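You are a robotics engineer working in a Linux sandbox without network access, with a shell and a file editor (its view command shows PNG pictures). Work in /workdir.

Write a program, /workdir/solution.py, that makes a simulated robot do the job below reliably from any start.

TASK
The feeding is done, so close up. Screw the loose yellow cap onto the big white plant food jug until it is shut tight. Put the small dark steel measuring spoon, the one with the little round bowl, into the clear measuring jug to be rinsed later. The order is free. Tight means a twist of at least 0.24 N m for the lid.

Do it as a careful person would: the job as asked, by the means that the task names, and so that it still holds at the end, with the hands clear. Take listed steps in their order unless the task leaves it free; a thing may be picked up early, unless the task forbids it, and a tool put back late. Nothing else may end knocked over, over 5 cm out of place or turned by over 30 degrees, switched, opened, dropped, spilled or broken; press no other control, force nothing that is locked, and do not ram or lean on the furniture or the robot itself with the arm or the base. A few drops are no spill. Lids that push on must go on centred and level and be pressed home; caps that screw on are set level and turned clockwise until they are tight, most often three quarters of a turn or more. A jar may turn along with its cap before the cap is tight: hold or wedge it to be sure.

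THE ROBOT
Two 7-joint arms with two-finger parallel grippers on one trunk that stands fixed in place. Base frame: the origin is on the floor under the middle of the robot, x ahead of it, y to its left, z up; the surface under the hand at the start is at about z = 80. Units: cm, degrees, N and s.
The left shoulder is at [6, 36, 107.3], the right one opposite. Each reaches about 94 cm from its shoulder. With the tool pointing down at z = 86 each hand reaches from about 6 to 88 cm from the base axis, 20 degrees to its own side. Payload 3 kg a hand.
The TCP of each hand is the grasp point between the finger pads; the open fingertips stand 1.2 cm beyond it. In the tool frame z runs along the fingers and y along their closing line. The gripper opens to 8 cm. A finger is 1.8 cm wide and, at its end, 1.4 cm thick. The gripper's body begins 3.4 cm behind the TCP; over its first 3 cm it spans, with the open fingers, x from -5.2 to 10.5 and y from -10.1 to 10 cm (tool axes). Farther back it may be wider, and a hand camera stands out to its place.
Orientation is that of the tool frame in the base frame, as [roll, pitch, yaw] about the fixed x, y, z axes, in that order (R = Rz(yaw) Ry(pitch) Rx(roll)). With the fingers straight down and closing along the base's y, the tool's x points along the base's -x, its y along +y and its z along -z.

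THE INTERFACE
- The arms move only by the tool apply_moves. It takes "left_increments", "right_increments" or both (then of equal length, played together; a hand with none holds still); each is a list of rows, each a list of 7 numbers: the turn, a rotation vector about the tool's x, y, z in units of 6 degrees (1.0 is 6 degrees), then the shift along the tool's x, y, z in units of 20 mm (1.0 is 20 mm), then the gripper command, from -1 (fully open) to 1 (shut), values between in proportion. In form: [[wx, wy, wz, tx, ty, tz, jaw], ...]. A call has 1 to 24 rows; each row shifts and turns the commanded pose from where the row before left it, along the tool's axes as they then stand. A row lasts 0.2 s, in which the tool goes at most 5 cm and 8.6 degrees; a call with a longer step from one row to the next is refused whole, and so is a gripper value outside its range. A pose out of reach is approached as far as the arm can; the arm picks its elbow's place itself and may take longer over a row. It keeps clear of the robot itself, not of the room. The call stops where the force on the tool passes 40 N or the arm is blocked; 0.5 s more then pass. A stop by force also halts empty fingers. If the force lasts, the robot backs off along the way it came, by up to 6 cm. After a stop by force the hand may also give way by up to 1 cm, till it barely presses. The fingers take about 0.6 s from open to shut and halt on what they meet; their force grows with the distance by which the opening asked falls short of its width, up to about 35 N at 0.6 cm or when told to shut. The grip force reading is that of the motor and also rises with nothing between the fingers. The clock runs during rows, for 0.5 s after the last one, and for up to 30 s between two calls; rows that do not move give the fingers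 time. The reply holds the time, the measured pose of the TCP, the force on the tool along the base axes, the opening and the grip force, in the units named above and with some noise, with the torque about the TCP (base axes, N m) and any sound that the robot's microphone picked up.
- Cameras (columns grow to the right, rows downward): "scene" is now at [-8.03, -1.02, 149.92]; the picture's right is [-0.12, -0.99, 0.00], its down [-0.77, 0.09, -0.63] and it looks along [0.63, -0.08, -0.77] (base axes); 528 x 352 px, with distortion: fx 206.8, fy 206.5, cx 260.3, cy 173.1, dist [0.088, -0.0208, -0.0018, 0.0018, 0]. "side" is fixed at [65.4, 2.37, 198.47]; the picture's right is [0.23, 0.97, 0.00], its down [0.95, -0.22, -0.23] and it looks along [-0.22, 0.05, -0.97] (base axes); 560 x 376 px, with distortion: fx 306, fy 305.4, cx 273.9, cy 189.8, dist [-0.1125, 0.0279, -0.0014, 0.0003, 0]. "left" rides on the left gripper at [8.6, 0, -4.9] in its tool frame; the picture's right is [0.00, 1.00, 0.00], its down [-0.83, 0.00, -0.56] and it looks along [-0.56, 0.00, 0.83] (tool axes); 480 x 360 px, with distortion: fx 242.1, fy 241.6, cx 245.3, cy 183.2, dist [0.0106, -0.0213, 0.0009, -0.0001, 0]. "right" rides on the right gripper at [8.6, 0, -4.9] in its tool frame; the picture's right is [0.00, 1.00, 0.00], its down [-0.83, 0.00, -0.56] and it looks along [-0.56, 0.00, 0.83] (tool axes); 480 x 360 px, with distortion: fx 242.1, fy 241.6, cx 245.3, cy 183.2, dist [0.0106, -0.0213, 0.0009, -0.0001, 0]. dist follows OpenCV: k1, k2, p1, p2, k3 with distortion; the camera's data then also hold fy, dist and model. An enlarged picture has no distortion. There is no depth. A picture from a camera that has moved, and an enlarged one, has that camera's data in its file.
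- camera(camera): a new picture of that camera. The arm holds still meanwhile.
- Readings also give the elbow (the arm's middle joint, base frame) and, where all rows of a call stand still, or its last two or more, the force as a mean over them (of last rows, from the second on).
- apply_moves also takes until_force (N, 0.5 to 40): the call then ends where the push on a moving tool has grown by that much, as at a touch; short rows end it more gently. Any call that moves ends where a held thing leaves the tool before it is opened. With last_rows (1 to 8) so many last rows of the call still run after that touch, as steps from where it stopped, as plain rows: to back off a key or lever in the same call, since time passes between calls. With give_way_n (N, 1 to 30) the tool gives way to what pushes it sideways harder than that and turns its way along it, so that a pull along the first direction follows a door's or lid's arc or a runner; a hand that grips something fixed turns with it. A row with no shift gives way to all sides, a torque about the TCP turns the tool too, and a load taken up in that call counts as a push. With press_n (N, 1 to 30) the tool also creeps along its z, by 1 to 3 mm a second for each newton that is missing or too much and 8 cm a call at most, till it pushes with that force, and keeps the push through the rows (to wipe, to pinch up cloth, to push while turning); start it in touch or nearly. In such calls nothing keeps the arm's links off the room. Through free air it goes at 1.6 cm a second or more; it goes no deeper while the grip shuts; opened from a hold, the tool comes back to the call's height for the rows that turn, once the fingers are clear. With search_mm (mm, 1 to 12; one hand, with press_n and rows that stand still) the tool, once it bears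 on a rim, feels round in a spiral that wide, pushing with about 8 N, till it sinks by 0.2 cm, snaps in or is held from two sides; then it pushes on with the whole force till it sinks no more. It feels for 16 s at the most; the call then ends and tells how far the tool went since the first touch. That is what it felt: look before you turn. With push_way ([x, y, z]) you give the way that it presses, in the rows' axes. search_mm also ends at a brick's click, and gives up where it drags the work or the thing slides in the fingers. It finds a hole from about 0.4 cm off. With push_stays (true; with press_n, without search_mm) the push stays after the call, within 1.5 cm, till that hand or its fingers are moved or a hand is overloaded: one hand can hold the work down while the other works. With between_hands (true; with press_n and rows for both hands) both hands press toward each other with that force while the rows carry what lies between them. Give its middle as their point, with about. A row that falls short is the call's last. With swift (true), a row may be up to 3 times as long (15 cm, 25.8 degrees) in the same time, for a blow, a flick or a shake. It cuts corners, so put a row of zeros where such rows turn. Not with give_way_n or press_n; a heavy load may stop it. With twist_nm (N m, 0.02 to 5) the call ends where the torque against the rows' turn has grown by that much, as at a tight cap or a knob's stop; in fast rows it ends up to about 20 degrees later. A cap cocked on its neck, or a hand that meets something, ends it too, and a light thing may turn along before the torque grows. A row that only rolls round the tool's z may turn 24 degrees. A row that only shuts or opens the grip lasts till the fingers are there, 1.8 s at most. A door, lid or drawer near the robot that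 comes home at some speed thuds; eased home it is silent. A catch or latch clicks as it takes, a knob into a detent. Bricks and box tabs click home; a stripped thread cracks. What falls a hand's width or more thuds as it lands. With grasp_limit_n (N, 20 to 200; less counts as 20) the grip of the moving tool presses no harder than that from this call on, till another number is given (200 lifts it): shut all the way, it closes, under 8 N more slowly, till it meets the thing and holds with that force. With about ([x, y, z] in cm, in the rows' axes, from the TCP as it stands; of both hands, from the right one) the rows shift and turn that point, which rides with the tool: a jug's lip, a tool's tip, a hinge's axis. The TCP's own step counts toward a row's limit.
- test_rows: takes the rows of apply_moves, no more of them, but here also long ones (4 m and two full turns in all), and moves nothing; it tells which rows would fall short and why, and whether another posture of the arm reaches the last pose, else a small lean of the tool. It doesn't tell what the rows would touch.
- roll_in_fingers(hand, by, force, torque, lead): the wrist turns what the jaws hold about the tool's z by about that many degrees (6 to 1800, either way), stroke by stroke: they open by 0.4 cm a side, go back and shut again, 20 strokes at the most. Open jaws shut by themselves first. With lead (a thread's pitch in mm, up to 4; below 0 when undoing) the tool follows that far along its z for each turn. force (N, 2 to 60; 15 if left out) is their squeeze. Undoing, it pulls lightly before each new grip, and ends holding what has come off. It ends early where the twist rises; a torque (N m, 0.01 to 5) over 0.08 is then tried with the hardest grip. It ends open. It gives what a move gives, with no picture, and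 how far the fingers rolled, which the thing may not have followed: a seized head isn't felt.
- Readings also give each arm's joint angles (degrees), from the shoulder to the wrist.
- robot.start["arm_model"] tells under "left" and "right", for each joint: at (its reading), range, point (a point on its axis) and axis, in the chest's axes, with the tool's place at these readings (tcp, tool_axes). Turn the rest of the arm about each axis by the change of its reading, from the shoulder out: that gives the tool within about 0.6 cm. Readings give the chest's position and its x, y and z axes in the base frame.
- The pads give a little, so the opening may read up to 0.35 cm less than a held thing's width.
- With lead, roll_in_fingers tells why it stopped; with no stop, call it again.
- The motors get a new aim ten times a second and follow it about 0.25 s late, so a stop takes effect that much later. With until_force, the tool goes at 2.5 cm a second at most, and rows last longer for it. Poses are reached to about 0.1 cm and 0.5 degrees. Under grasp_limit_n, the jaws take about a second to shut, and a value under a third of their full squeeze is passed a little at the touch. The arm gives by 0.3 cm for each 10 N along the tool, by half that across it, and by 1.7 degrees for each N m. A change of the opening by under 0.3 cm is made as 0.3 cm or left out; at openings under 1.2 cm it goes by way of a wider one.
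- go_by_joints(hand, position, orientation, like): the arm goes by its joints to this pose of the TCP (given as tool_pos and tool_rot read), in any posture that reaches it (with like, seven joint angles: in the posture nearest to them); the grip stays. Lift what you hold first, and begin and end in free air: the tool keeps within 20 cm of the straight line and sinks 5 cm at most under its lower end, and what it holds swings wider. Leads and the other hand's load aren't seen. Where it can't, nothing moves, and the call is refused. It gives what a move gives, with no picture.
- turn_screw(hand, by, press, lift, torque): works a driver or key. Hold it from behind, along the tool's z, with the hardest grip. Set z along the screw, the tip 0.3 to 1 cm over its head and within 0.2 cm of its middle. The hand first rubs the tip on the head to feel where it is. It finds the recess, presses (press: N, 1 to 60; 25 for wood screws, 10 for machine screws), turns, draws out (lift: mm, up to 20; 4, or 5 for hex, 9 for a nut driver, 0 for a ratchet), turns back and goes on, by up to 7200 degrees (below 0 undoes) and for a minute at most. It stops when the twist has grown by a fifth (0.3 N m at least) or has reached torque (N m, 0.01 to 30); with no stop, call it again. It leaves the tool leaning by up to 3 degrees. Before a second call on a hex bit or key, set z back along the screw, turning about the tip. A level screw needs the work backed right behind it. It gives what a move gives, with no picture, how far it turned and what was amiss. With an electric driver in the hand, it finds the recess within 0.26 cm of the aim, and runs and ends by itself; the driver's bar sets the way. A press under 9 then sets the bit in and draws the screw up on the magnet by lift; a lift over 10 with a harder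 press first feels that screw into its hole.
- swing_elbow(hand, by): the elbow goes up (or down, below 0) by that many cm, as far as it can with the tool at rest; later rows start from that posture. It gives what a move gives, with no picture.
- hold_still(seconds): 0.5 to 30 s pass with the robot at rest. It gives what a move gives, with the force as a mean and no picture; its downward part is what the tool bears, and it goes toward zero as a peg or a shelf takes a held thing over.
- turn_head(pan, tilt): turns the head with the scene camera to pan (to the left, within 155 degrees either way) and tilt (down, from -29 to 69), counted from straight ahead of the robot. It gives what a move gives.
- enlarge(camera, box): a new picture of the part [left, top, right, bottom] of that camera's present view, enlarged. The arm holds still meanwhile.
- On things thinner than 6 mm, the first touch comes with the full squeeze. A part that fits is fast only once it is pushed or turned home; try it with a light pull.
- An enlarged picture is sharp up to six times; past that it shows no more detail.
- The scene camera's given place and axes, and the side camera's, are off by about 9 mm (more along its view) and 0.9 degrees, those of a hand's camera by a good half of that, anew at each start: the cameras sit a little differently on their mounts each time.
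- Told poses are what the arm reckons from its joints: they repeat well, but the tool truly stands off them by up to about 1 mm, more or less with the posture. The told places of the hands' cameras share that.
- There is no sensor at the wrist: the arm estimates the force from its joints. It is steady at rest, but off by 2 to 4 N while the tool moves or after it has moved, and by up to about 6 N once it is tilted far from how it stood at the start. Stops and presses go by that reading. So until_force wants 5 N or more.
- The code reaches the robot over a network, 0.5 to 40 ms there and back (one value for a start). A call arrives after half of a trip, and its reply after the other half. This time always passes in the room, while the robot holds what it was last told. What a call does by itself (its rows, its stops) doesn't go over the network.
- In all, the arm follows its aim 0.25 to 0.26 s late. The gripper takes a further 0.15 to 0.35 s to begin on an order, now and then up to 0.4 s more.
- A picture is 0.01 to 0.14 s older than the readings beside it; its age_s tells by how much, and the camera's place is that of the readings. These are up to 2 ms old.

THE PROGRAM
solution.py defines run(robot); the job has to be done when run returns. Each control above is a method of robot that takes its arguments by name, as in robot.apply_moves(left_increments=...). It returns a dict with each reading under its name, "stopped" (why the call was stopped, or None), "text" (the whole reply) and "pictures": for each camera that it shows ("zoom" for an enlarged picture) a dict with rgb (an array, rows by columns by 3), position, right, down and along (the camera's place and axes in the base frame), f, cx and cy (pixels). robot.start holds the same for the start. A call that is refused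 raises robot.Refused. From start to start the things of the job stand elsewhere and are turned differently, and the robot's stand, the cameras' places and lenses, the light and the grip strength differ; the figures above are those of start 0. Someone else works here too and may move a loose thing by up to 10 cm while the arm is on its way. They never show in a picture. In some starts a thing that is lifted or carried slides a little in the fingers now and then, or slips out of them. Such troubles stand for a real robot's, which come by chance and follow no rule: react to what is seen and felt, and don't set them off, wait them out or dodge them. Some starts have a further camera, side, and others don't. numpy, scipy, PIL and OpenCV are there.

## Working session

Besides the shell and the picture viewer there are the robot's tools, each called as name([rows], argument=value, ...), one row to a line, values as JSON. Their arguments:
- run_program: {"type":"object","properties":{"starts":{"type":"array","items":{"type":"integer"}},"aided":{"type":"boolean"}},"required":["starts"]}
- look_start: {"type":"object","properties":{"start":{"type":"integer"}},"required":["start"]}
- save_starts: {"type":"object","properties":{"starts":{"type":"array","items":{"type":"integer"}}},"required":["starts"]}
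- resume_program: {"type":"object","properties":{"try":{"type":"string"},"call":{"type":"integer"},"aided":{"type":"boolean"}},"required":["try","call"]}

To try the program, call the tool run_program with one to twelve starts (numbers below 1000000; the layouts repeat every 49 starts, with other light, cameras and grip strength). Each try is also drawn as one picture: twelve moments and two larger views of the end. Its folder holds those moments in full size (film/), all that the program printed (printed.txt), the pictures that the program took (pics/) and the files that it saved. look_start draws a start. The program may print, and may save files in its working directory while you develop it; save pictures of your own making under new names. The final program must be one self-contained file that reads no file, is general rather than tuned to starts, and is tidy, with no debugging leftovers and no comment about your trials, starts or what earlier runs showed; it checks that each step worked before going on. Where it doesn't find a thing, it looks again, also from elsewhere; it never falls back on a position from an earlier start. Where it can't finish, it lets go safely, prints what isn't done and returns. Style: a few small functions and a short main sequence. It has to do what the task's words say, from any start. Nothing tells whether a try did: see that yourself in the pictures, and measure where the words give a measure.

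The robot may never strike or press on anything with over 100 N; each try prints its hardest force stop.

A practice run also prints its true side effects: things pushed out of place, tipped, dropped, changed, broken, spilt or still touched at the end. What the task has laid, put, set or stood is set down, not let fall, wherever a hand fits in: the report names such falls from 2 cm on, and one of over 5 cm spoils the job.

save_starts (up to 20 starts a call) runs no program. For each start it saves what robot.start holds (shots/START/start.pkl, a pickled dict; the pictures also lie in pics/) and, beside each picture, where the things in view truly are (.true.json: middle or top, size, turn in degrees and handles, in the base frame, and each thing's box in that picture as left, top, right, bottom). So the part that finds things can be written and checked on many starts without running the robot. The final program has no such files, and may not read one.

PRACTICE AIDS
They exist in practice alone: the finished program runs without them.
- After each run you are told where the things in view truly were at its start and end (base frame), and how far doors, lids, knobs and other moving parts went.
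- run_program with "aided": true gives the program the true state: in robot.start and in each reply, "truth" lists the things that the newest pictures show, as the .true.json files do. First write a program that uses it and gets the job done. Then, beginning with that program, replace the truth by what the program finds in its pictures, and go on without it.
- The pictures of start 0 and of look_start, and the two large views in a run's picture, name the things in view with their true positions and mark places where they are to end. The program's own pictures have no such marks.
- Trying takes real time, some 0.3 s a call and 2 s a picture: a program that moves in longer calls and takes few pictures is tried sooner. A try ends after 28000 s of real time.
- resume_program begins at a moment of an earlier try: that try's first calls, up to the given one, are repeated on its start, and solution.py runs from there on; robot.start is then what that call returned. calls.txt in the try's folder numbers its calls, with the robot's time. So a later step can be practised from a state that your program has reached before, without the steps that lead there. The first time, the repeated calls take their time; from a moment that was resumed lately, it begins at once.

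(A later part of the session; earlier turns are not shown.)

```bash
cd /workdir && ls -la . dev runs | head -120 && cat dev/motion.py
```

```text
.:
total 36
drwxr-xr-x  7 agent agent 4096 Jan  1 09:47 .
drwxr-xr-x 22 root  root  4096 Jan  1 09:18 ..
drwxr-xr-x  2 agent agent 4096 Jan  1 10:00 dev
drwxr-xr-x  2 agent agent 4096 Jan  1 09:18 pics
drwxr-xr-x 24 agent agent 4096 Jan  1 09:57 runs
drwxr-xr-x 51 agent agent 4096 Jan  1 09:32 shots
-rw-r--r--  1 agent agent 6811 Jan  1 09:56 solution.py
drwxr-xr-x  3 agent agent 4096 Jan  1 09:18 start0

dev:
total 6372
drwxr-xr-x 2 agent agent    4096 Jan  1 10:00 .
drwxr-xr-x 7 agent agent    4096 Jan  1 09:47 ..
-rw-r--r-- 1 agent agent 3026734 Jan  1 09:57 a.png
-rw-r--r-- 1 agent agent 3437891 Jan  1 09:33 b.png
-rw-r--r-- 1 agent agent    3494 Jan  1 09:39 base.py
-rw-r--r-- 1 agent agent    2203 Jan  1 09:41 kin.py
-rw-r--r-- 1 agent agent     607 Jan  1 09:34 mont.py
-rw-r--r-- 1 agent agent    6757 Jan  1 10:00 motion.py
-rw-r--r-- 1 agent agent     436 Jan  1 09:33 sheet.py
-rw-r--r-- 1 agent agent     458 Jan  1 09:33 summ.py
-rw-r--r-- 1 agent agent    1248 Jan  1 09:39 t1.py
-rw-r--r-- 1 agent agent     777 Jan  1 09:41 t2.py
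-rw-r--r-- 1 agent agent     724 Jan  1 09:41 t3.py
-rw-r--r-- 1 agent agent    1127 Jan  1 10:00 t4.py
-rw-r--r-- 1 agent agent    1374 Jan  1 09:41 world.py

runs:
total 96
drwxr-xr-x 24 agent agent 4096 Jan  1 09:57 .
drwxr-xr-x  7 agent agent 4096 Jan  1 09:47 ..
drwxr-xr-x  4 agent agent 4096 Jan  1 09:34 004_start0
drwxr-xr-x  4 agent agent 4096 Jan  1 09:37 005_start0
drwxr-xr-x  4 agent agent 4096 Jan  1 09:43 006_start11
drwxr-xr-x  4 agent agent 4096 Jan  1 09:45 007_start11
drwxr-xr-x  4 agent agent 4096 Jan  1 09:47 008_start11
drwxr-xr-x  4 agent agent 4096 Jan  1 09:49 009_start11
drwxr-xr-x  4 agent agent 4096 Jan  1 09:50 010_start11
drwxr-xr-x  4 agent agent 4096 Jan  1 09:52 011_start11
drwxr-xr-x  4 agent agent 4096 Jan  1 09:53 012_start11
drwxr-xr-x  4 agent agent 4096 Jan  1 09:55 013_start11
drwxr-xr-x  4 agent agent 4096 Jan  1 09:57 014_start1
drwxr-xr-x  4 agent agent 4096 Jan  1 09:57 014_start12
drwxr-xr-x  4 agent agent 4096 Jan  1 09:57 014_start18
drwxr-xr-x  4 agent agent 4096 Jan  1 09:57 014_start36
drwxr-xr-x  4 agent agent 4096 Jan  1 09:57 014_start4
drwxr-xr-x  4 agent agent 4096 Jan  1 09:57 014_start42
drwxr-xr-x  4 agent agent 4096 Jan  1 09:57 014_start43
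drwxr-xr-x  4 agent agent 4096 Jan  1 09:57 014_start46
drwxr-xr-x  4 agent agent 4096 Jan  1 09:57 014_start48
drwxr-xr-x  4 agent agent 4096 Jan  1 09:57 014_start7
drwxr-xr-x  4 agent agent 4096 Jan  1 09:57 014_start8
drwxr-xr-x  4 agent agent 4096 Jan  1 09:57 014_start9
import itertools

import cv2
import numpy as np
from scipy.spatial.transform import Rotation

TABLE = 80.0
UP = np.array([0.0, 0.0, 1.0])
NECK_TOP, NECK_RADIUS = TABLE + 26.8, 1.9
CAP_HEIGHT, CAP_RADIUS = 2.2, 2.4
RIM_TOP, RIM_RADIUS = TABLE + 14.6, 5.85
TRAVEL_HEIGHT = NECK_TOP + 7


class Trouble(Exception):
    """A step did not work."""


def direction(degrees):
    a = np.radians(degrees)
    return np.stack([np.cos(a), np.sin(a), 0 * a], -1)


def tool_axes(heading, lean=0.0):
    """Fingers down, the camera behind them looking toward `heading`; `lean` swings the fingers forward."""
    return Rotation.from_euler('yz', [180 - lean, heading], degrees=True).as_matrix()


def turn(vector):
    return cv2.Rodrigues(np.asarray(vector, float))[0]


FOREARM = np.array([(-0.5, 0, 5.2), (4, 0, 5.2), (8.2, 0, 5), (9, 6, 3.6), (8.5, 10, 3.3), (8, 14, 3.3),
                    (5.2, 18, 4.5), (0.5, 22, 5.7), (0, 28, 5.7), (0, 34, 5.7)])
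HAND = np.array([(0, 0, z, 4.6) for z in (-13, -17, -21, -24.5)]
                + [(0, y, -5.5, 2) for y in np.linspace(-8.3, 8.3, 9)]
                + [(0, y, z, 3) for y in np.linspace(-7.5, 7.5, 5) for z in (-8, -11)]
                + [(8.7, 0, -5.3, 2), (5.5, 0, -8, 1.5), (-3.6, 0, -7.4, 1.9), (-3.6, 0, -9.5, 1.9)])


class Arm:
    def __init__(self, robot, name):
        model, chest = robot.start['arm_model'][name], np.array(robot.start['chest position'])
        self.robot, self.name, self.side = robot, name, 1 if name == 'left' else -1
        self.reply, self.jaw = robot.start, -1.0
        self.zero, self.limits = np.array(model['at']), np.array(model['range']) + [6, -6]
        self.points, self.axes = np.array(model['point']) + chest, np.array(model['axis'])
        self.axes /= np.linalg.norm(self.axes, axis=1, keepdims=True)
        self.tcp, self.tool = model['tcp'] + chest, Rotation.from_matrix(np.transpose(model['tool_axes'])).as_matrix()
        self.shoulder = self.points[0]

    def read(self, what):
        return np.array(self.reply[f'{self.name}_{what}'], float)

    def pose(self):
        return self.read('tool_pos'), Rotation.from_euler('xyz', self.read('tool_rot'), degrees=True).as_matrix()

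    def forward(self, joints):
        R, t, points, axes = np.eye(3), np.zeros(3), [], []
        for point, axis, angle in zip(self.points, self.axes, np.radians(joints - self.zero)):
            points.append(R @ point + t)
            axes.append(R @ axis)
            R = R @ turn(axis * angle)
            t = points[-1] - R @ point
        return R @ self.tcp + t, R @ self.tool, np.array(points), np.array(axes)

    def inverse(self, position, R, swing=0.0):
        reach = position - 20.7 * R[:, 2] - self.shoulder
        if np.linalg.norm(reach) > 81:
            return None
        out = reach / np.linalg.norm(reach)
        across = turn(out * np.radians(-self.side * swing)) @ np.cross(UP, out)
        bearing, heading = np.degrees(np.arctan2([reach[1], -R[1, 0] + R[1, 2] * R[2, 0]], [reach[0], -R[0, 0] + R[0, 2] * R[2, 0]]))
        heading = np.degrees(np.arctan2(-R[0, 1], R[1, 1]))
        joints = np.array([-self.side * bearing, 20, 0, 100, 0, 70, self.side * (heading - bearing)])
        for _ in range(40):
            tcp, tool, points, axes = self.forward(joints)
            elbow = points[3]
            error = np.r_[position - tcp, 20 * cv2.Rodrigues(R @ tool.T)[0].ravel(), across @ (self.shoulder - elbow)]
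            if np.linalg.norm(error) < 0.03:
                joints[6] = (joints[6] - self.limits[6, 0]) % 360 + self.limits[6, 0]
                within = (joints >= self.limits[:, 0]).all() and (joints <= self.limits[:, 1]).all()
                return joints if within and joints[3] > 38 else None
            jacobian = np.vstack([np.cross(axes, tcp - points).T, 20 * axes.T,
                                  np.cross(axes, elbow - points) @ across * (np.arange(7) < 3)])
            step = np.degrees(jacobian.T @ np.linalg.solve(jacobian @ jacobian.T + 0.3 * np.eye(7), error))
            joints = joints + step * min(1, 20 / np.abs(step).max())
        return None

    def balls(self, joints):
        tcp, tool, points, axes = self.forward(joints)
        elbow, wrist = points[3], points[4]
        back = axes[4] * np.sign(axes[4] @ (elbow - wrist))
        centres = [tcp + HAND[:, :3] @ tool.T, wrist - self.side * FOREARM[:, :1] * axes[5] + FOREARM[:, 1:2] * back,
                   elbow + np.outer([-6, 0, 6], axes[3])]
        return np.vstack(centres), np.r_[HAND[:, 3], FOREARM[:, 2], 6, 6, 6]

    def call(self, control, **arguments):
        self.reply = getattr(self.robot, control)(**arguments)
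        return self.reply['stopped']

    def rows(self, rows, **options):
        rows = [[*map(float, row), self.jaw] for row in rows]
        return self.call('apply_moves', **{f'{self.name}_increments': rows}, **options)

    def grip(self, width):
        self.jaw = 1 - width / 4
        self.rows(np.zeros((2, 6)))
        return float(self.read('width'))

    def slide(self, position, R=None, step=2.0, **options):
        start, tool = self.pose()
        spin = Rotation.from_matrix(np.eye(3) if R is None else tool.T @ R).as_rotvec()
        n = int(max(np.linalg.norm(position - start) / step, np.degrees(np.linalg.norm(spin)) / 8)) + 1
        rows = [np.r_[np.degrees(spin) / 6, (position - start) @ tool @ turn(spin * i / n) / 2] / n for i in range(n)]
        for i in range(0, n, 24):
            if self.rows(rows[i:i + 24], **options):
                return True
        return False

    def go(self, joints):
        position, R, _, _ = self.forward(joints)
        angles = Rotation.from_matrix(R).as_euler('xyz', degrees=True)
        if self.call('go_by_joints', hand=self.name, position=position.tolist(), orientation=angles.tolist(),
                     like=joints.tolist()):
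            raise Trouble(f"the {self.name} arm was stopped: {self.reply['stopped']}")


def solid(beside, above):
    return np.hypot(np.maximum(beside, 0), np.maximum(above, 0)) + np.minimum(np.maximum(beside, above), 0)


def clearance(arm, joints, places):
    centres, radii = arm.balls(joints)
    z = centres[:, 2]
    gaps = [z - TABLE + 2]
    if 'jug' in places:
        x, y, yaw = places['jug']
        offset = centres[:, :2] - (x, y)
        local = np.abs(offset @ direction(np.array([yaw, yaw + 90]))[:, :2].T) - (6.5, 3.9)
        gaps += [solid(solid(*local.T) - 2, z - NECK_TOP + 2.3), solid(np.hypot(*offset.T) - CAP_RADIUS, z - NECK_TOP - 0.6)]
    if 'beaker' in places:
        away = np.hypot(*(centres[:, :2] - places['beaker'][:2]).T)
        gaps += [solid(away - 7.2, z - RIM_TOP), solid(away - 10.2, z - RIM_TOP + 1)]
    return float((np.min(gaps, 0) - radii).min())
```

```bash
cd /workdir && cat dev/base.py && cat dev/world.py && cat dev/mont.py && cat solution.py
```

```text
import numpy as np, cv2, pickle
from scipy.spatial.transform import Rotation as Rot

def down(yaw=0.0, lean=0.0):
    """Tool pointing down; yaw 0 has the camera on the robot's side; lean>0 swings the fingers toward the camera's far side."""
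    return (Rot.from_euler('z', yaw, degrees=True) * Rot.from_euler('y', 180 - lean, degrees=True)).as_matrix()

class Bot:
    def __init__(s, robot):
        s.r = robot; s.last = robot.start; s.jaw = {'left': -1.0, 'right': -1.0}; s.n = 0; s.log=[]
    def pose(s, h):
        return np.array(s.last[h + '_tool_pos'], float), Rot.from_euler('xyz', s.last[h + '_tool_rot'], degrees=True).as_matrix()
    def call(s, name, **k):
        r = getattr(s.r, name)(**k)
        if 'left_tool_pos' in r: s.last = r
        return r
    def rows(s, h, p1, R1, step=4.0, turn=8.0):
        p0, R0 = s.pose(h)
        w = Rot.from_matrix(R0.T @ R1).as_rotvec()
        n = max(1, int(np.ceil(np.linalg.norm(p1 - p0) / step)), int(np.ceil(np.degrees(np.linalg.norm(w)) / turn)))
        out = []
        for i in range(n):
            R = R0 @ Rot.from_rotvec(w * i / n).as_matrix()
            out.append([*(np.degrees(w) / n / 6), *(R.T @ (p1 - p0) / n / 2), s.jaw[h]])
        return [[float(x) for x in r] for r in out]
    def move(s, h, p, R=None, step=4.0, turn=8.0, **k):
        R = s.pose(h)[1] if R is None else R
        rows = s.rows(h, np.array(p, float), R, step, turn)
        for i in range(0, len(rows), 24):
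            r = s.call('apply_moves', **{h + '_increments': rows[i:i + 24]}, **k)
            if r['stopped']: print('STOP', r['stopped']); break
        q, Q = s.pose(h)
        print(h, 'at', q, 'err', np.round(q - p, 2), round(np.degrees(Rot.from_matrix(Q.T @ R).magnitude()), 2), 'J', s.last[h + '_joint angles'], 'F', s.last[h+'_force'], 'T', s.last[h+'_wrist_torque'], 't', s.last['time'])
        return r
    def grip(s, h, width, **k):
        s.jaw[h] = 1 - width / 4
        r = s.call('apply_moves', **{h + '_increments': [[0, 0, 0, 0, 0, 0, s.jaw[h]]] * 2}, **k)
        print(h, 'grip', r[h + '_width'], r[h + '_grasp_force'], r['stopped'], r['time'])
        return r
    def pic(s, cam, box=None):
        r = s.call('camera', camera=cam) if box is None else s.call('enlarge', camera=cam, box=box)
        p = r['pictures'][cam if box is None else 'zoom']
        s.log.append((cam, box, p, r.get('truth')))
        pickle.dump(s.log, open('log.pkl', 'wb'))
        return p

def project(p, X):
    d = np.asarray(X, float) - p['position']
    x, y = d @ p['right'] / (d @ p['along']), d @ p['down'] / (d @ p['along'])
    if 'dist' in p:
        k1, k2, p1, p2, k3 = p['dist']; r2 = x*x + y*y; g = 1 + k1*r2 + k2*r2*r2 + k3*r2**3
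        x, y = x*g + 2*p1*x*y + p2*(r2 + 2*x*x), y*g + p1*(r2 + 2*y*y) + 2*p2*x*y
    return np.stack([p['cx'] + p['f']*x, p['cy'] + p.get('fy', p['f'])*y], -1)

def zoom(b, cam, X, size):
    p = b.pic(cam)
    u, v = project(p, X); h = p['f'] * size / np.linalg.norm(np.array(X) - p['position']) / 2
    H, W = p['rgb'].shape[:2]
    return b.pic(cam, [int(max(0, u - h*W/H)), int(max(0, v - h)), int(min(W, u + h*W/H)), int(min(H, v + h))])

def plan(p, centre, half, res):
    n = int(round(half / res)); g = np.arange(-n, n + 1) * res
    X = np.stack([centre[0] + g[:, None] + 0 * g, centre[1] + g[None, :] + 0 * g[:, None], np.full((2*n+1, 2*n+1), centre[2])], -1)
    uv = project(p, X).astype(np.float32)
    return cv2.remap(p['rgb'], uv[..., 0], uv[..., 1], cv2.INTER_LINEAR)
import json,glob,numpy as np
from scipy.spatial.transform import Rotation as Rot
def truth(s):
    th={}
    for f in glob.glob(f'shots/{s}/pics/*.true.json'):
        for t in json.load(open(f))['things']: th[t['name']]=t
    j=np.array(th['plant food jug']['centre'][:2]); m=np.array(th['measuring jug']['centre'][:2])
    return dict(jug=j,jyaw=th['plant food jug']['yaw'],meas=m+[0,1.5],cap=m+[-17.1,-11.5],spoon=m+[18.9,-15.9],shift=m-[62.1,26.5])
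def box(P,c,half,R,r=0):
    q=np.abs((P-c)@R)-(np.array(half)-r); return np.linalg.norm(np.maximum(q,0),axis=1)+np.minimum(q.max(1),0)-r
def cyl(P,c,r,top):
    q=np.c_[np.linalg.norm(P[:,:2]-c,axis=1)-r,P[:,2]-top]; return np.linalg.norm(np.maximum(q,0),axis=1)+np.minimum(q.max(1),0)
def Rz(a): return Rot.from_euler('z',a,degrees=True).as_matrix()
def clear(B,t):
    P=B[:,:3]; sh=np.r_[t['shift'],0]
    d=dict(jug=np.minimum(box(P,np.r_[t['jug'],88],[8.5,5.9,16.5],Rz(t['jyaw']),2),cyl(P,t['jug'],2.4,108)),
      meas=np.minimum(cyl(P,t['meas'],6.3,94.7),box(P,np.r_[t['meas']-[0,7],86],[1,3.2,7.7],np.eye(3))),
      pouch=box(P,np.array([75.9,-2.2,85.4])+sh+5*np.array([.857*.68,-.515*.68,.73]),[7.6,2.6,10],Rot.from_euler('xz',[-43,-121],degrees=True).as_matrix(),1),
      bag=cyl(P,np.array([42.9,63.6])+sh[:2],19,104.6), table=P[:,2]-80)
    return {k:round(float((v-B[:,3]).min()),1) for k,v in d.items()}
import sys,cv2,numpy as np
out=sys.argv[1]; cols=int(sys.argv[2]); W=int(sys.argv[3])
ims=[]
for f in sys.argv[4:]:
    im=cv2.imread(f); H=W*3//4
    s=min(W/im.shape[1],H/im.shape[0]); im=cv2.resize(im,None,fx=s,fy=s,interpolation=cv2.INTER_CUBIC if s>1 else cv2.INTER_AREA)
    c=np.zeros((H,W,3),np.uint8); c[:im.shape[0],:im.shape[1]]=im[:H,:W]
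    cv2.putText(c,'/'.join(f.replace('runs/','').replace('/pics','').split('/')[-2:]),(4,14),0,0.45,(0,0,255),1); ims.append(c)
while len(ims)%cols: ims.append(ims[0]*0)
cv2.imwrite(out,np.vstack([np.hstack(ims[i:i+cols]) for i in range(0,len(ims),cols)]))
import numpy as np, cv2, pickle
from scipy.spatial.transform import Rotation as Rot

def down(yaw=0.0, lean=0.0):
    """Tool pointing down; yaw 0 has the camera on the robot's side; lean>0 swings the fingers toward the camera's far side."""
    return (Rot.from_euler('z', yaw, degrees=True) * Rot.from_euler('y', 180 - lean, degrees=True)).as_matrix()

class Bot:
    def __init__(s, robot):
        s.r = robot; s.last = robot.start; s.jaw = {'left': -1.0, 'right': -1.0}; s.n = 0; s.log=[]
    def pose(s, h):
        return np.array(s.last[h + '_tool_pos'], float), Rot.from_euler('xyz', s.last[h + '_tool_rot'], degrees=True).as_matrix()
    def call(s, name, **k):
        r = getattr(s.r, name)(**k)
        if 'left_tool_pos' in r: s.last = r
        return r
    def rows(s, h, p1, R1, step=4.0, turn=8.0):
        p0, R0 = s.pose(h)
        w = Rot.from_matrix(R0.T @ R1).as_rotvec()
        n = max(1, int(np.ceil(np.linalg.norm(p1 - p0) / step)), int(np.ceil(np.degrees(np.linalg.norm(w)) / turn)))
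        out = []
        for i in range(n):
            R = R0 @ Rot.from_rotvec(w * i / n).as_matrix()
            out.append([*(np.degrees(w) / n / 6), *(R.T @ (p1 - p0) / n / 2), s.jaw[h]])
        return [[float(x) for x in r] for r in out]
    def move(s, h, p, R=None, step=4.0, turn=8.0, **k):
        R = s.pose(h)[1] if R is None else R
        rows = s.rows(h, np.array(p, float), R, step, turn)
        for i in range(0, len(rows), 24):
            r = s.call('apply_moves', **{h + '_increments': rows[i:i + 24]}, **k)
            if r['stopped']: print('STOP', r['stopped']); break
        q, Q = s.pose(h)
        print(h, 'at', q, 'err', np.round(q - p, 2), round(np.degrees(Rot.from_matrix(Q.T @ R).magnitude()), 2), 'J', s.last[h + '_joint angles'], 'F', s.last[h+'_force'], 'T', s.last[h+'_wrist_torque'], 't', s.last['time'])
        return r
    def grip(s, h, width, **k):
        s.jaw[h] = 1 - width / 4
        r = s.call('apply_moves', **{h + '_increments': [[0, 0, 0, 0, 0, 0, s.jaw[h]]] * 2}, **k)
        print(h, 'grip', r[h + '_width'], r[h + '_grasp_force'], r['stopped'], r['time'])
        return r
    def pic(s, cam, box=None):
        r = s.call('camera', camera=cam) if box is None else s.call('enlarge', camera=cam, box=box)
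        p = r['pictures'][cam if box is None else 'zoom']
        s.log.append((cam, box, p, r.get('truth')))
        pickle.dump(s.log, open('log.pkl', 'wb'))
        return p

def project(p, X):
    d = np.asarray(X, float) - p['position']
    x, y = d @ p['right'] / (d @ p['along']), d @ p['down'] / (d @ p['along'])
    if 'dist' in p:
        k1, k2, p1, p2, k3 = p['dist']; r2 = x*x + y*y; g = 1 + k1*r2 + k2*r2*r2 + k3*r2**3
        x, y = x*g + 2*p1*x*y + p2*(r2 + 2*x*x), y*g + p1*(r2 + 2*y*y) + 2*p2*x*y
    return np.stack([p['cx'] + p['f']*x, p['cy'] + p.get('fy', p['f'])*y], -1)

def zoom(b, cam, X, size):
    p = b.pic(cam)
    u, v = project(p, X); h = p['f'] * size / np.linalg.norm(np.array(X) - p['position']) / 2
    H, W = p['rgb'].shape[:2]
    return b.pic(cam, [int(max(0, u - h*W/H)), int(max(0, v - h)), int(min(W, u + h*W/H)), int(min(H, v + h))])

def plan(p, centre, half, res):
    n = int(round(half / res)); g = np.arange(-n, n + 1) * res
    X = np.stack([centre[0] + g[:, None] + 0 * g, centre[1] + g[None, :] + 0 * g[:, None], np.full((2*n+1, 2*n+1), centre[2])], -1)
    uv = project(p, X).astype(np.float32)
    return cv2.remap(p['rgb'], uv[..., 0], uv[..., 1], cv2.INTER_LINEAR)
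import numpy as np, cv2
from scipy.spatial.transform import Rotation as Rot
def rotm(v): return cv2.Rodrigues(np.asarray(v,float))[0]
class Arm:
    def __init__(s, start, hand):
        m = start['arm_model'][hand]; c = np.array(start['chest position'])
        s.q0 = np.array(m['at']); s.lim = np.array(m['range']); s.pts = np.array(m['point']) + c
        s.axes = np.array(m['axis']); s.axes /= np.linalg.norm(s.axes,axis=1)[:,None]
        s.tcp = np.array(m['tcp']) + c; s.R = Rot.from_matrix(np.array(m['tool_axes']).T).as_matrix(); s.side = 1 if hand == 'left' else -1
    def fk(s, q):
        R, t = np.eye(3), np.zeros(3); P = np.zeros((7,3)); A = np.zeros((7,3))
        for i in range(7):
            P[i] = R @ s.pts[i] + t; A[i] = R @ s.axes[i]
            R = R @ rotm(s.axes[i] * np.radians(q[i] - s.q0[i])); t = P[i] - R @ s.pts[i]
        return R @ s.tcp + t, R @ s.R, P, A
    def ik(s, p, R, q, swivel=0, n=40):
        q = np.array(q, float)
        for _ in range(n):
            tcp, T, P, A = s.fk(q)
            e = np.r_[p - tcp, 20 * cv2.Rodrigues(R @ T.T)[0].ravel(), 20*np.radians(swivel - q[2])]
            if np.linalg.norm(e) < 0.05: return q
            J = np.vstack([np.cross(A, tcp - P).T, 20 * A.T, 20*np.eye(7)[2]])
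            d = np.degrees(J.T @ np.linalg.solve(J @ J.T + 0.5 * np.eye(7), e))
            q = np.clip(q + d * min(1, 25 / np.abs(d).max()), s.lim[:, 0] + 4, s.lim[:, 1] - 4)
        return None
    def balls(s, q):
        tcp, T, P, A = s.fk(q)
        W, E = P[4], P[3]; f = A[4] * np.sign(A[4] @ (W - E)); inner = -s.side * A[5]
        B = [(*(W + a*inner - b*f), r) for a, b, r in FORE] + [(*(E + k*A[3]), 5.7) for k in (-6, 0, 6)] + [(*(E*k + P[0]*(1-k)), 6.5) for k in (.4,.7)]
        B += [(*(tcp + T @ np.array(h[:3])), h[3]) for h in HAND]
        return np.array(B)
FORE = [(-0.5,0,5.2),(4,0,5.2),(8.2,0,5.0),(9,6,3.6),(8.5,10,3.3),(8,14,3.3),(5.2,18,4.5),(0.5,22,5.7),(0,28,5.7),(0,34,5.7)]
HAND = [(0,0,z,4.6) for z in (-13,-17,-21,-24.5)] + [(0,y,-5.4,2.0) for y in np.linspace(-8.4,8.4,7)] + [(0,y,z,3.0) for y in np.linspace(-7.5,7.5,5) for z in (-8,-11)] + [(8.9,0,-5.4,2.1),(5.5,0,-8,1.5),(-3.7,0,-7,2.0),(-3.7,0,-9.5,2.0)]

def run(robot):
    b = Bot(robot); A={h:Arm(robot.start,h) for h in('left','right')}
    def go(h,p,R):
        q=A[h].ik(np.array(p,float),R,b.last[h+'_joint angles'],0)
        t=b.last['time']
        r=b.call('go_by_joints',hand=h,position=list(map(float,p)),orientation=[float(x) for x in Rot.from_matrix(R).as_euler('xyz',degrees=True)],like=[float(x) for x in q])
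        print(h,p,r[h+'_tool_pos'],np.round(q-r[h+'_joint angles'],1),r['stopped'],round(r['time']-t,1))
    def tiles(h):
        b.pic(h,[0,0,480,360]) if False else b.pic(h)
    go('left',[38,45,134],down(0,-20)); go('right',[38,-45,134],down(0,-20))
    b.call('turn_head',pan=0,tilt=48)
    b.pic('scene'); b.pic('scene',[150,90,282,178]);b.pic('scene',[132,88,396,264])
    go('right',[46,-28,130],down(0,-30)); tiles('right')
    go('left',[50,22,128],down(0,-25)); tiles('left'); b.pic('left',[120,120,360,300])
    go('right',[38,-45,134],down(0,-20))
    go('left',[56,4,122],down(0,-12)); tiles('left'); b.pic('left',[150,60,390,240])
    go('left',[38,45,134],down(0,-20))
    go('right',[42,-8,130],down(0,-30)); tiles('right')
```

View /workdir/start0/pics/000_scene.png

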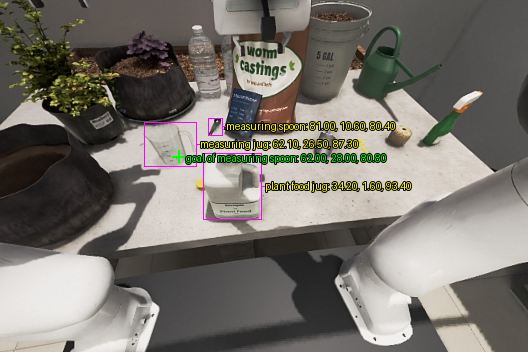

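```bash
cd /workdir && ls runs/014_start8 runs/014_start8/pics runs/012_start11/pics runs/005_start0/pics runs/004_start0/pics && python3 dev/mont.py dev/a.png 3 600 $(ls runs/014_start8/pics/*.png | tail -9)
```

```text
runs/004_start0/pics:
000_left.json
000_left.png
000_right.json
000_right.png
000_scene.json
000_scene.png
000_side.json
000_side.png
003_left.json
003_left.png
006_left.json
006_left.png
009_left.json
009_left.png
011_left.json
011_left.png
015_right.json
015_right.png
017_right.json
017_right.png
020_zoom.json
020_zoom.png
021_zoom.json
021_zoom.png
022_zoom.json
022_zoom.png

runs/005_start0/pics:
000_left.json
000_left.png
000_right.json
000_right.png
000_scene.json
000_scene.png
000_side.json
000_side.png
018_scene.json
018_scene.png
019_zoom.json
019_zoom.png
021_scene.json
021_scene.png
022_zoom.json
022_zoom.png
024_scene.json
024_scene.png
025_zoom.json
025_zoom.png
026_right.json
026_right.png
029_right.json
029_right.png
030_zoom.json
030_zoom.png
033_right.json
033_right.png
034_zoom.json
034_zoom.png
038_right.json
038_right.png
039_zoom.json
039_zoom.png
043_left.json
043_left.png
044_zoom.json
044_zoom.png
047_left.json
047_left.png
048_zoom.json
048_zoom.png
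051_left.json
051_left.png
052_zoom.json
052_zoom.png
054_left.json
054_left.png
055_zoom.json
055_zoom.png
057_scene.json
057_scene.png
058_zoom.json
058_zoom.png

runs/012_start11/pics:
000_left.json
000_left.png
000_right.json
000_right.png
000_scene.json
000_scene.png
000_side.json
000_side.png
006_left.json
006_left.png
007_zoom.json
007_zoom.png
010_scene.json
010_scene.png
011_zoom.json
011_zoom.png
014_left.json
014_left.png
016_left.json
016_left.png
017_scene.json
017_scene.png
018_zoom.json
018_zoom.png
021_left.json
021_left.png
026_left.json
026_left.png
027_scene.json
027_scene.png
028_zoom.json
028_zoom.png
029_scene.json
029_scene.png
032_scene.json
032_scene.png
033_zoom.json
033_zoom.png
034_scene.json
034_scene.png

runs/014_start8:
calls.txt
film
film.png
log.pkl
pics
printed.txt
solution.py

runs/014_start8/pics:
000_left.json
000_left.png
000_right.json
000_right.png
000_scene.json
000_scene.png
000_side.json
000_side.png
004_scene.json
004_scene.png
005_zoom.json
005_zoom.png
006_zoom.json
006_zoom.png
008_right.json
008_right.png
010_left.json
010_left.png
011_zoom.json
011_zoom.png
015_left.json
015_left.png
016_zoom.json
016_zoom.png
020_right.json
020_right.png
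```

View /workdir/dev/a.png

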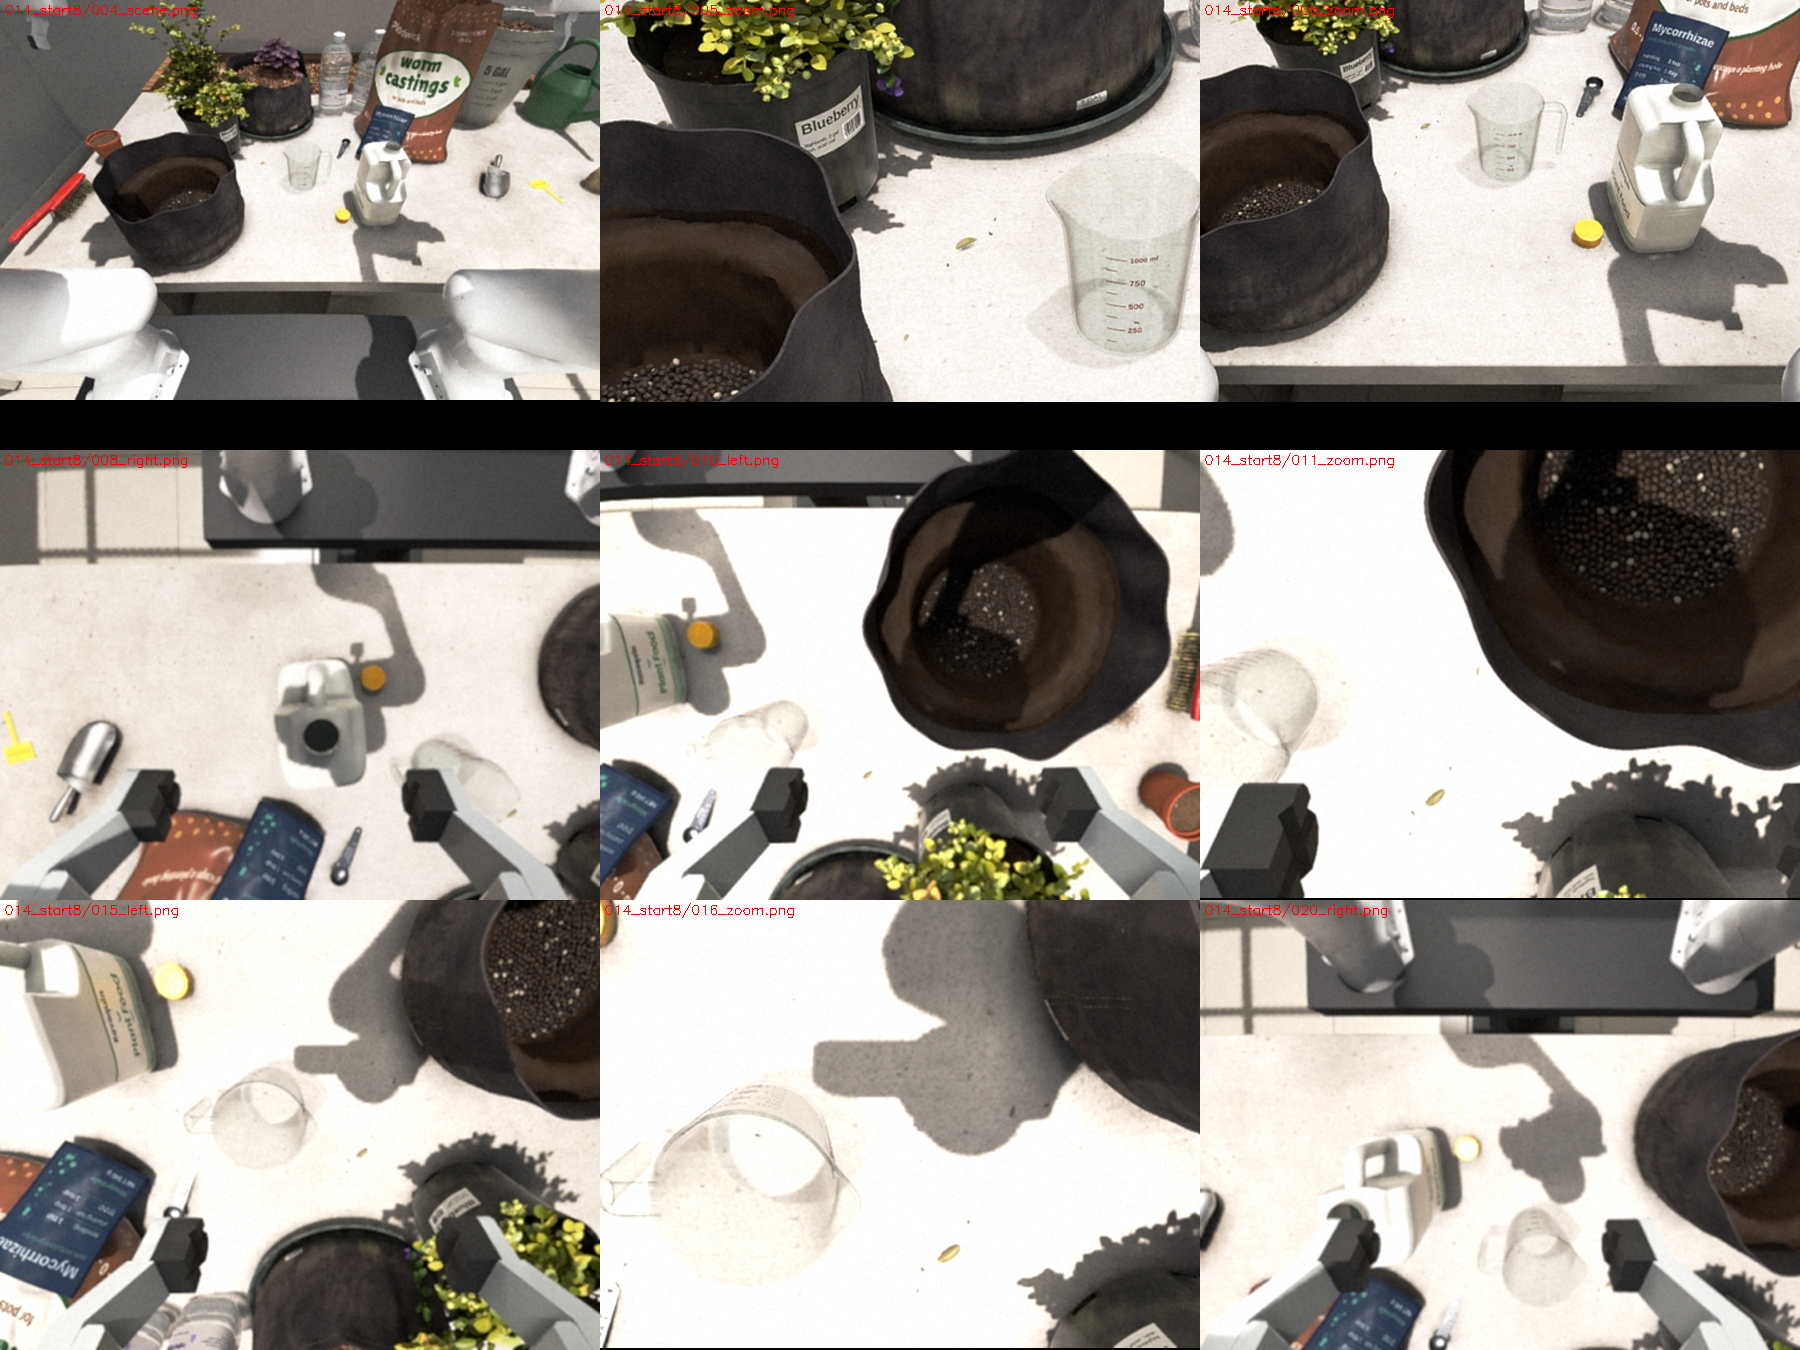

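```bash
cd /workdir && python3 dev/mont.py dev/a.png 3 600 runs/014_start{1,4,7,12,18,36,42,43,46}/pics/006_zoom.png; python3 dev/mont.py dev/b.png 3 600 runs/014_start{1,4,7,12,18,36,42,43,46}/pics/008_right.png
```

```text
[ WARN:0@0.036] global loadsave.cpp:275 findDecoder imread_('runs/014_start7/pics/008_right.png'): can't open/read file: check file path/integrity
Traceback (most recent call last):
  File "/workdir/dev/mont.py", line 6, in <module>
    s=min(W/im.shape[1],H/im.shape[0]); im=cv2.resize(im,None,fx=s,fy=s,interpolation=cv2.INTER_CUBIC if s>1 else cv2.INTER_AREA)
            ^^^^^^^^
AttributeError: 'NoneType' object has no attribute 'shape'
```

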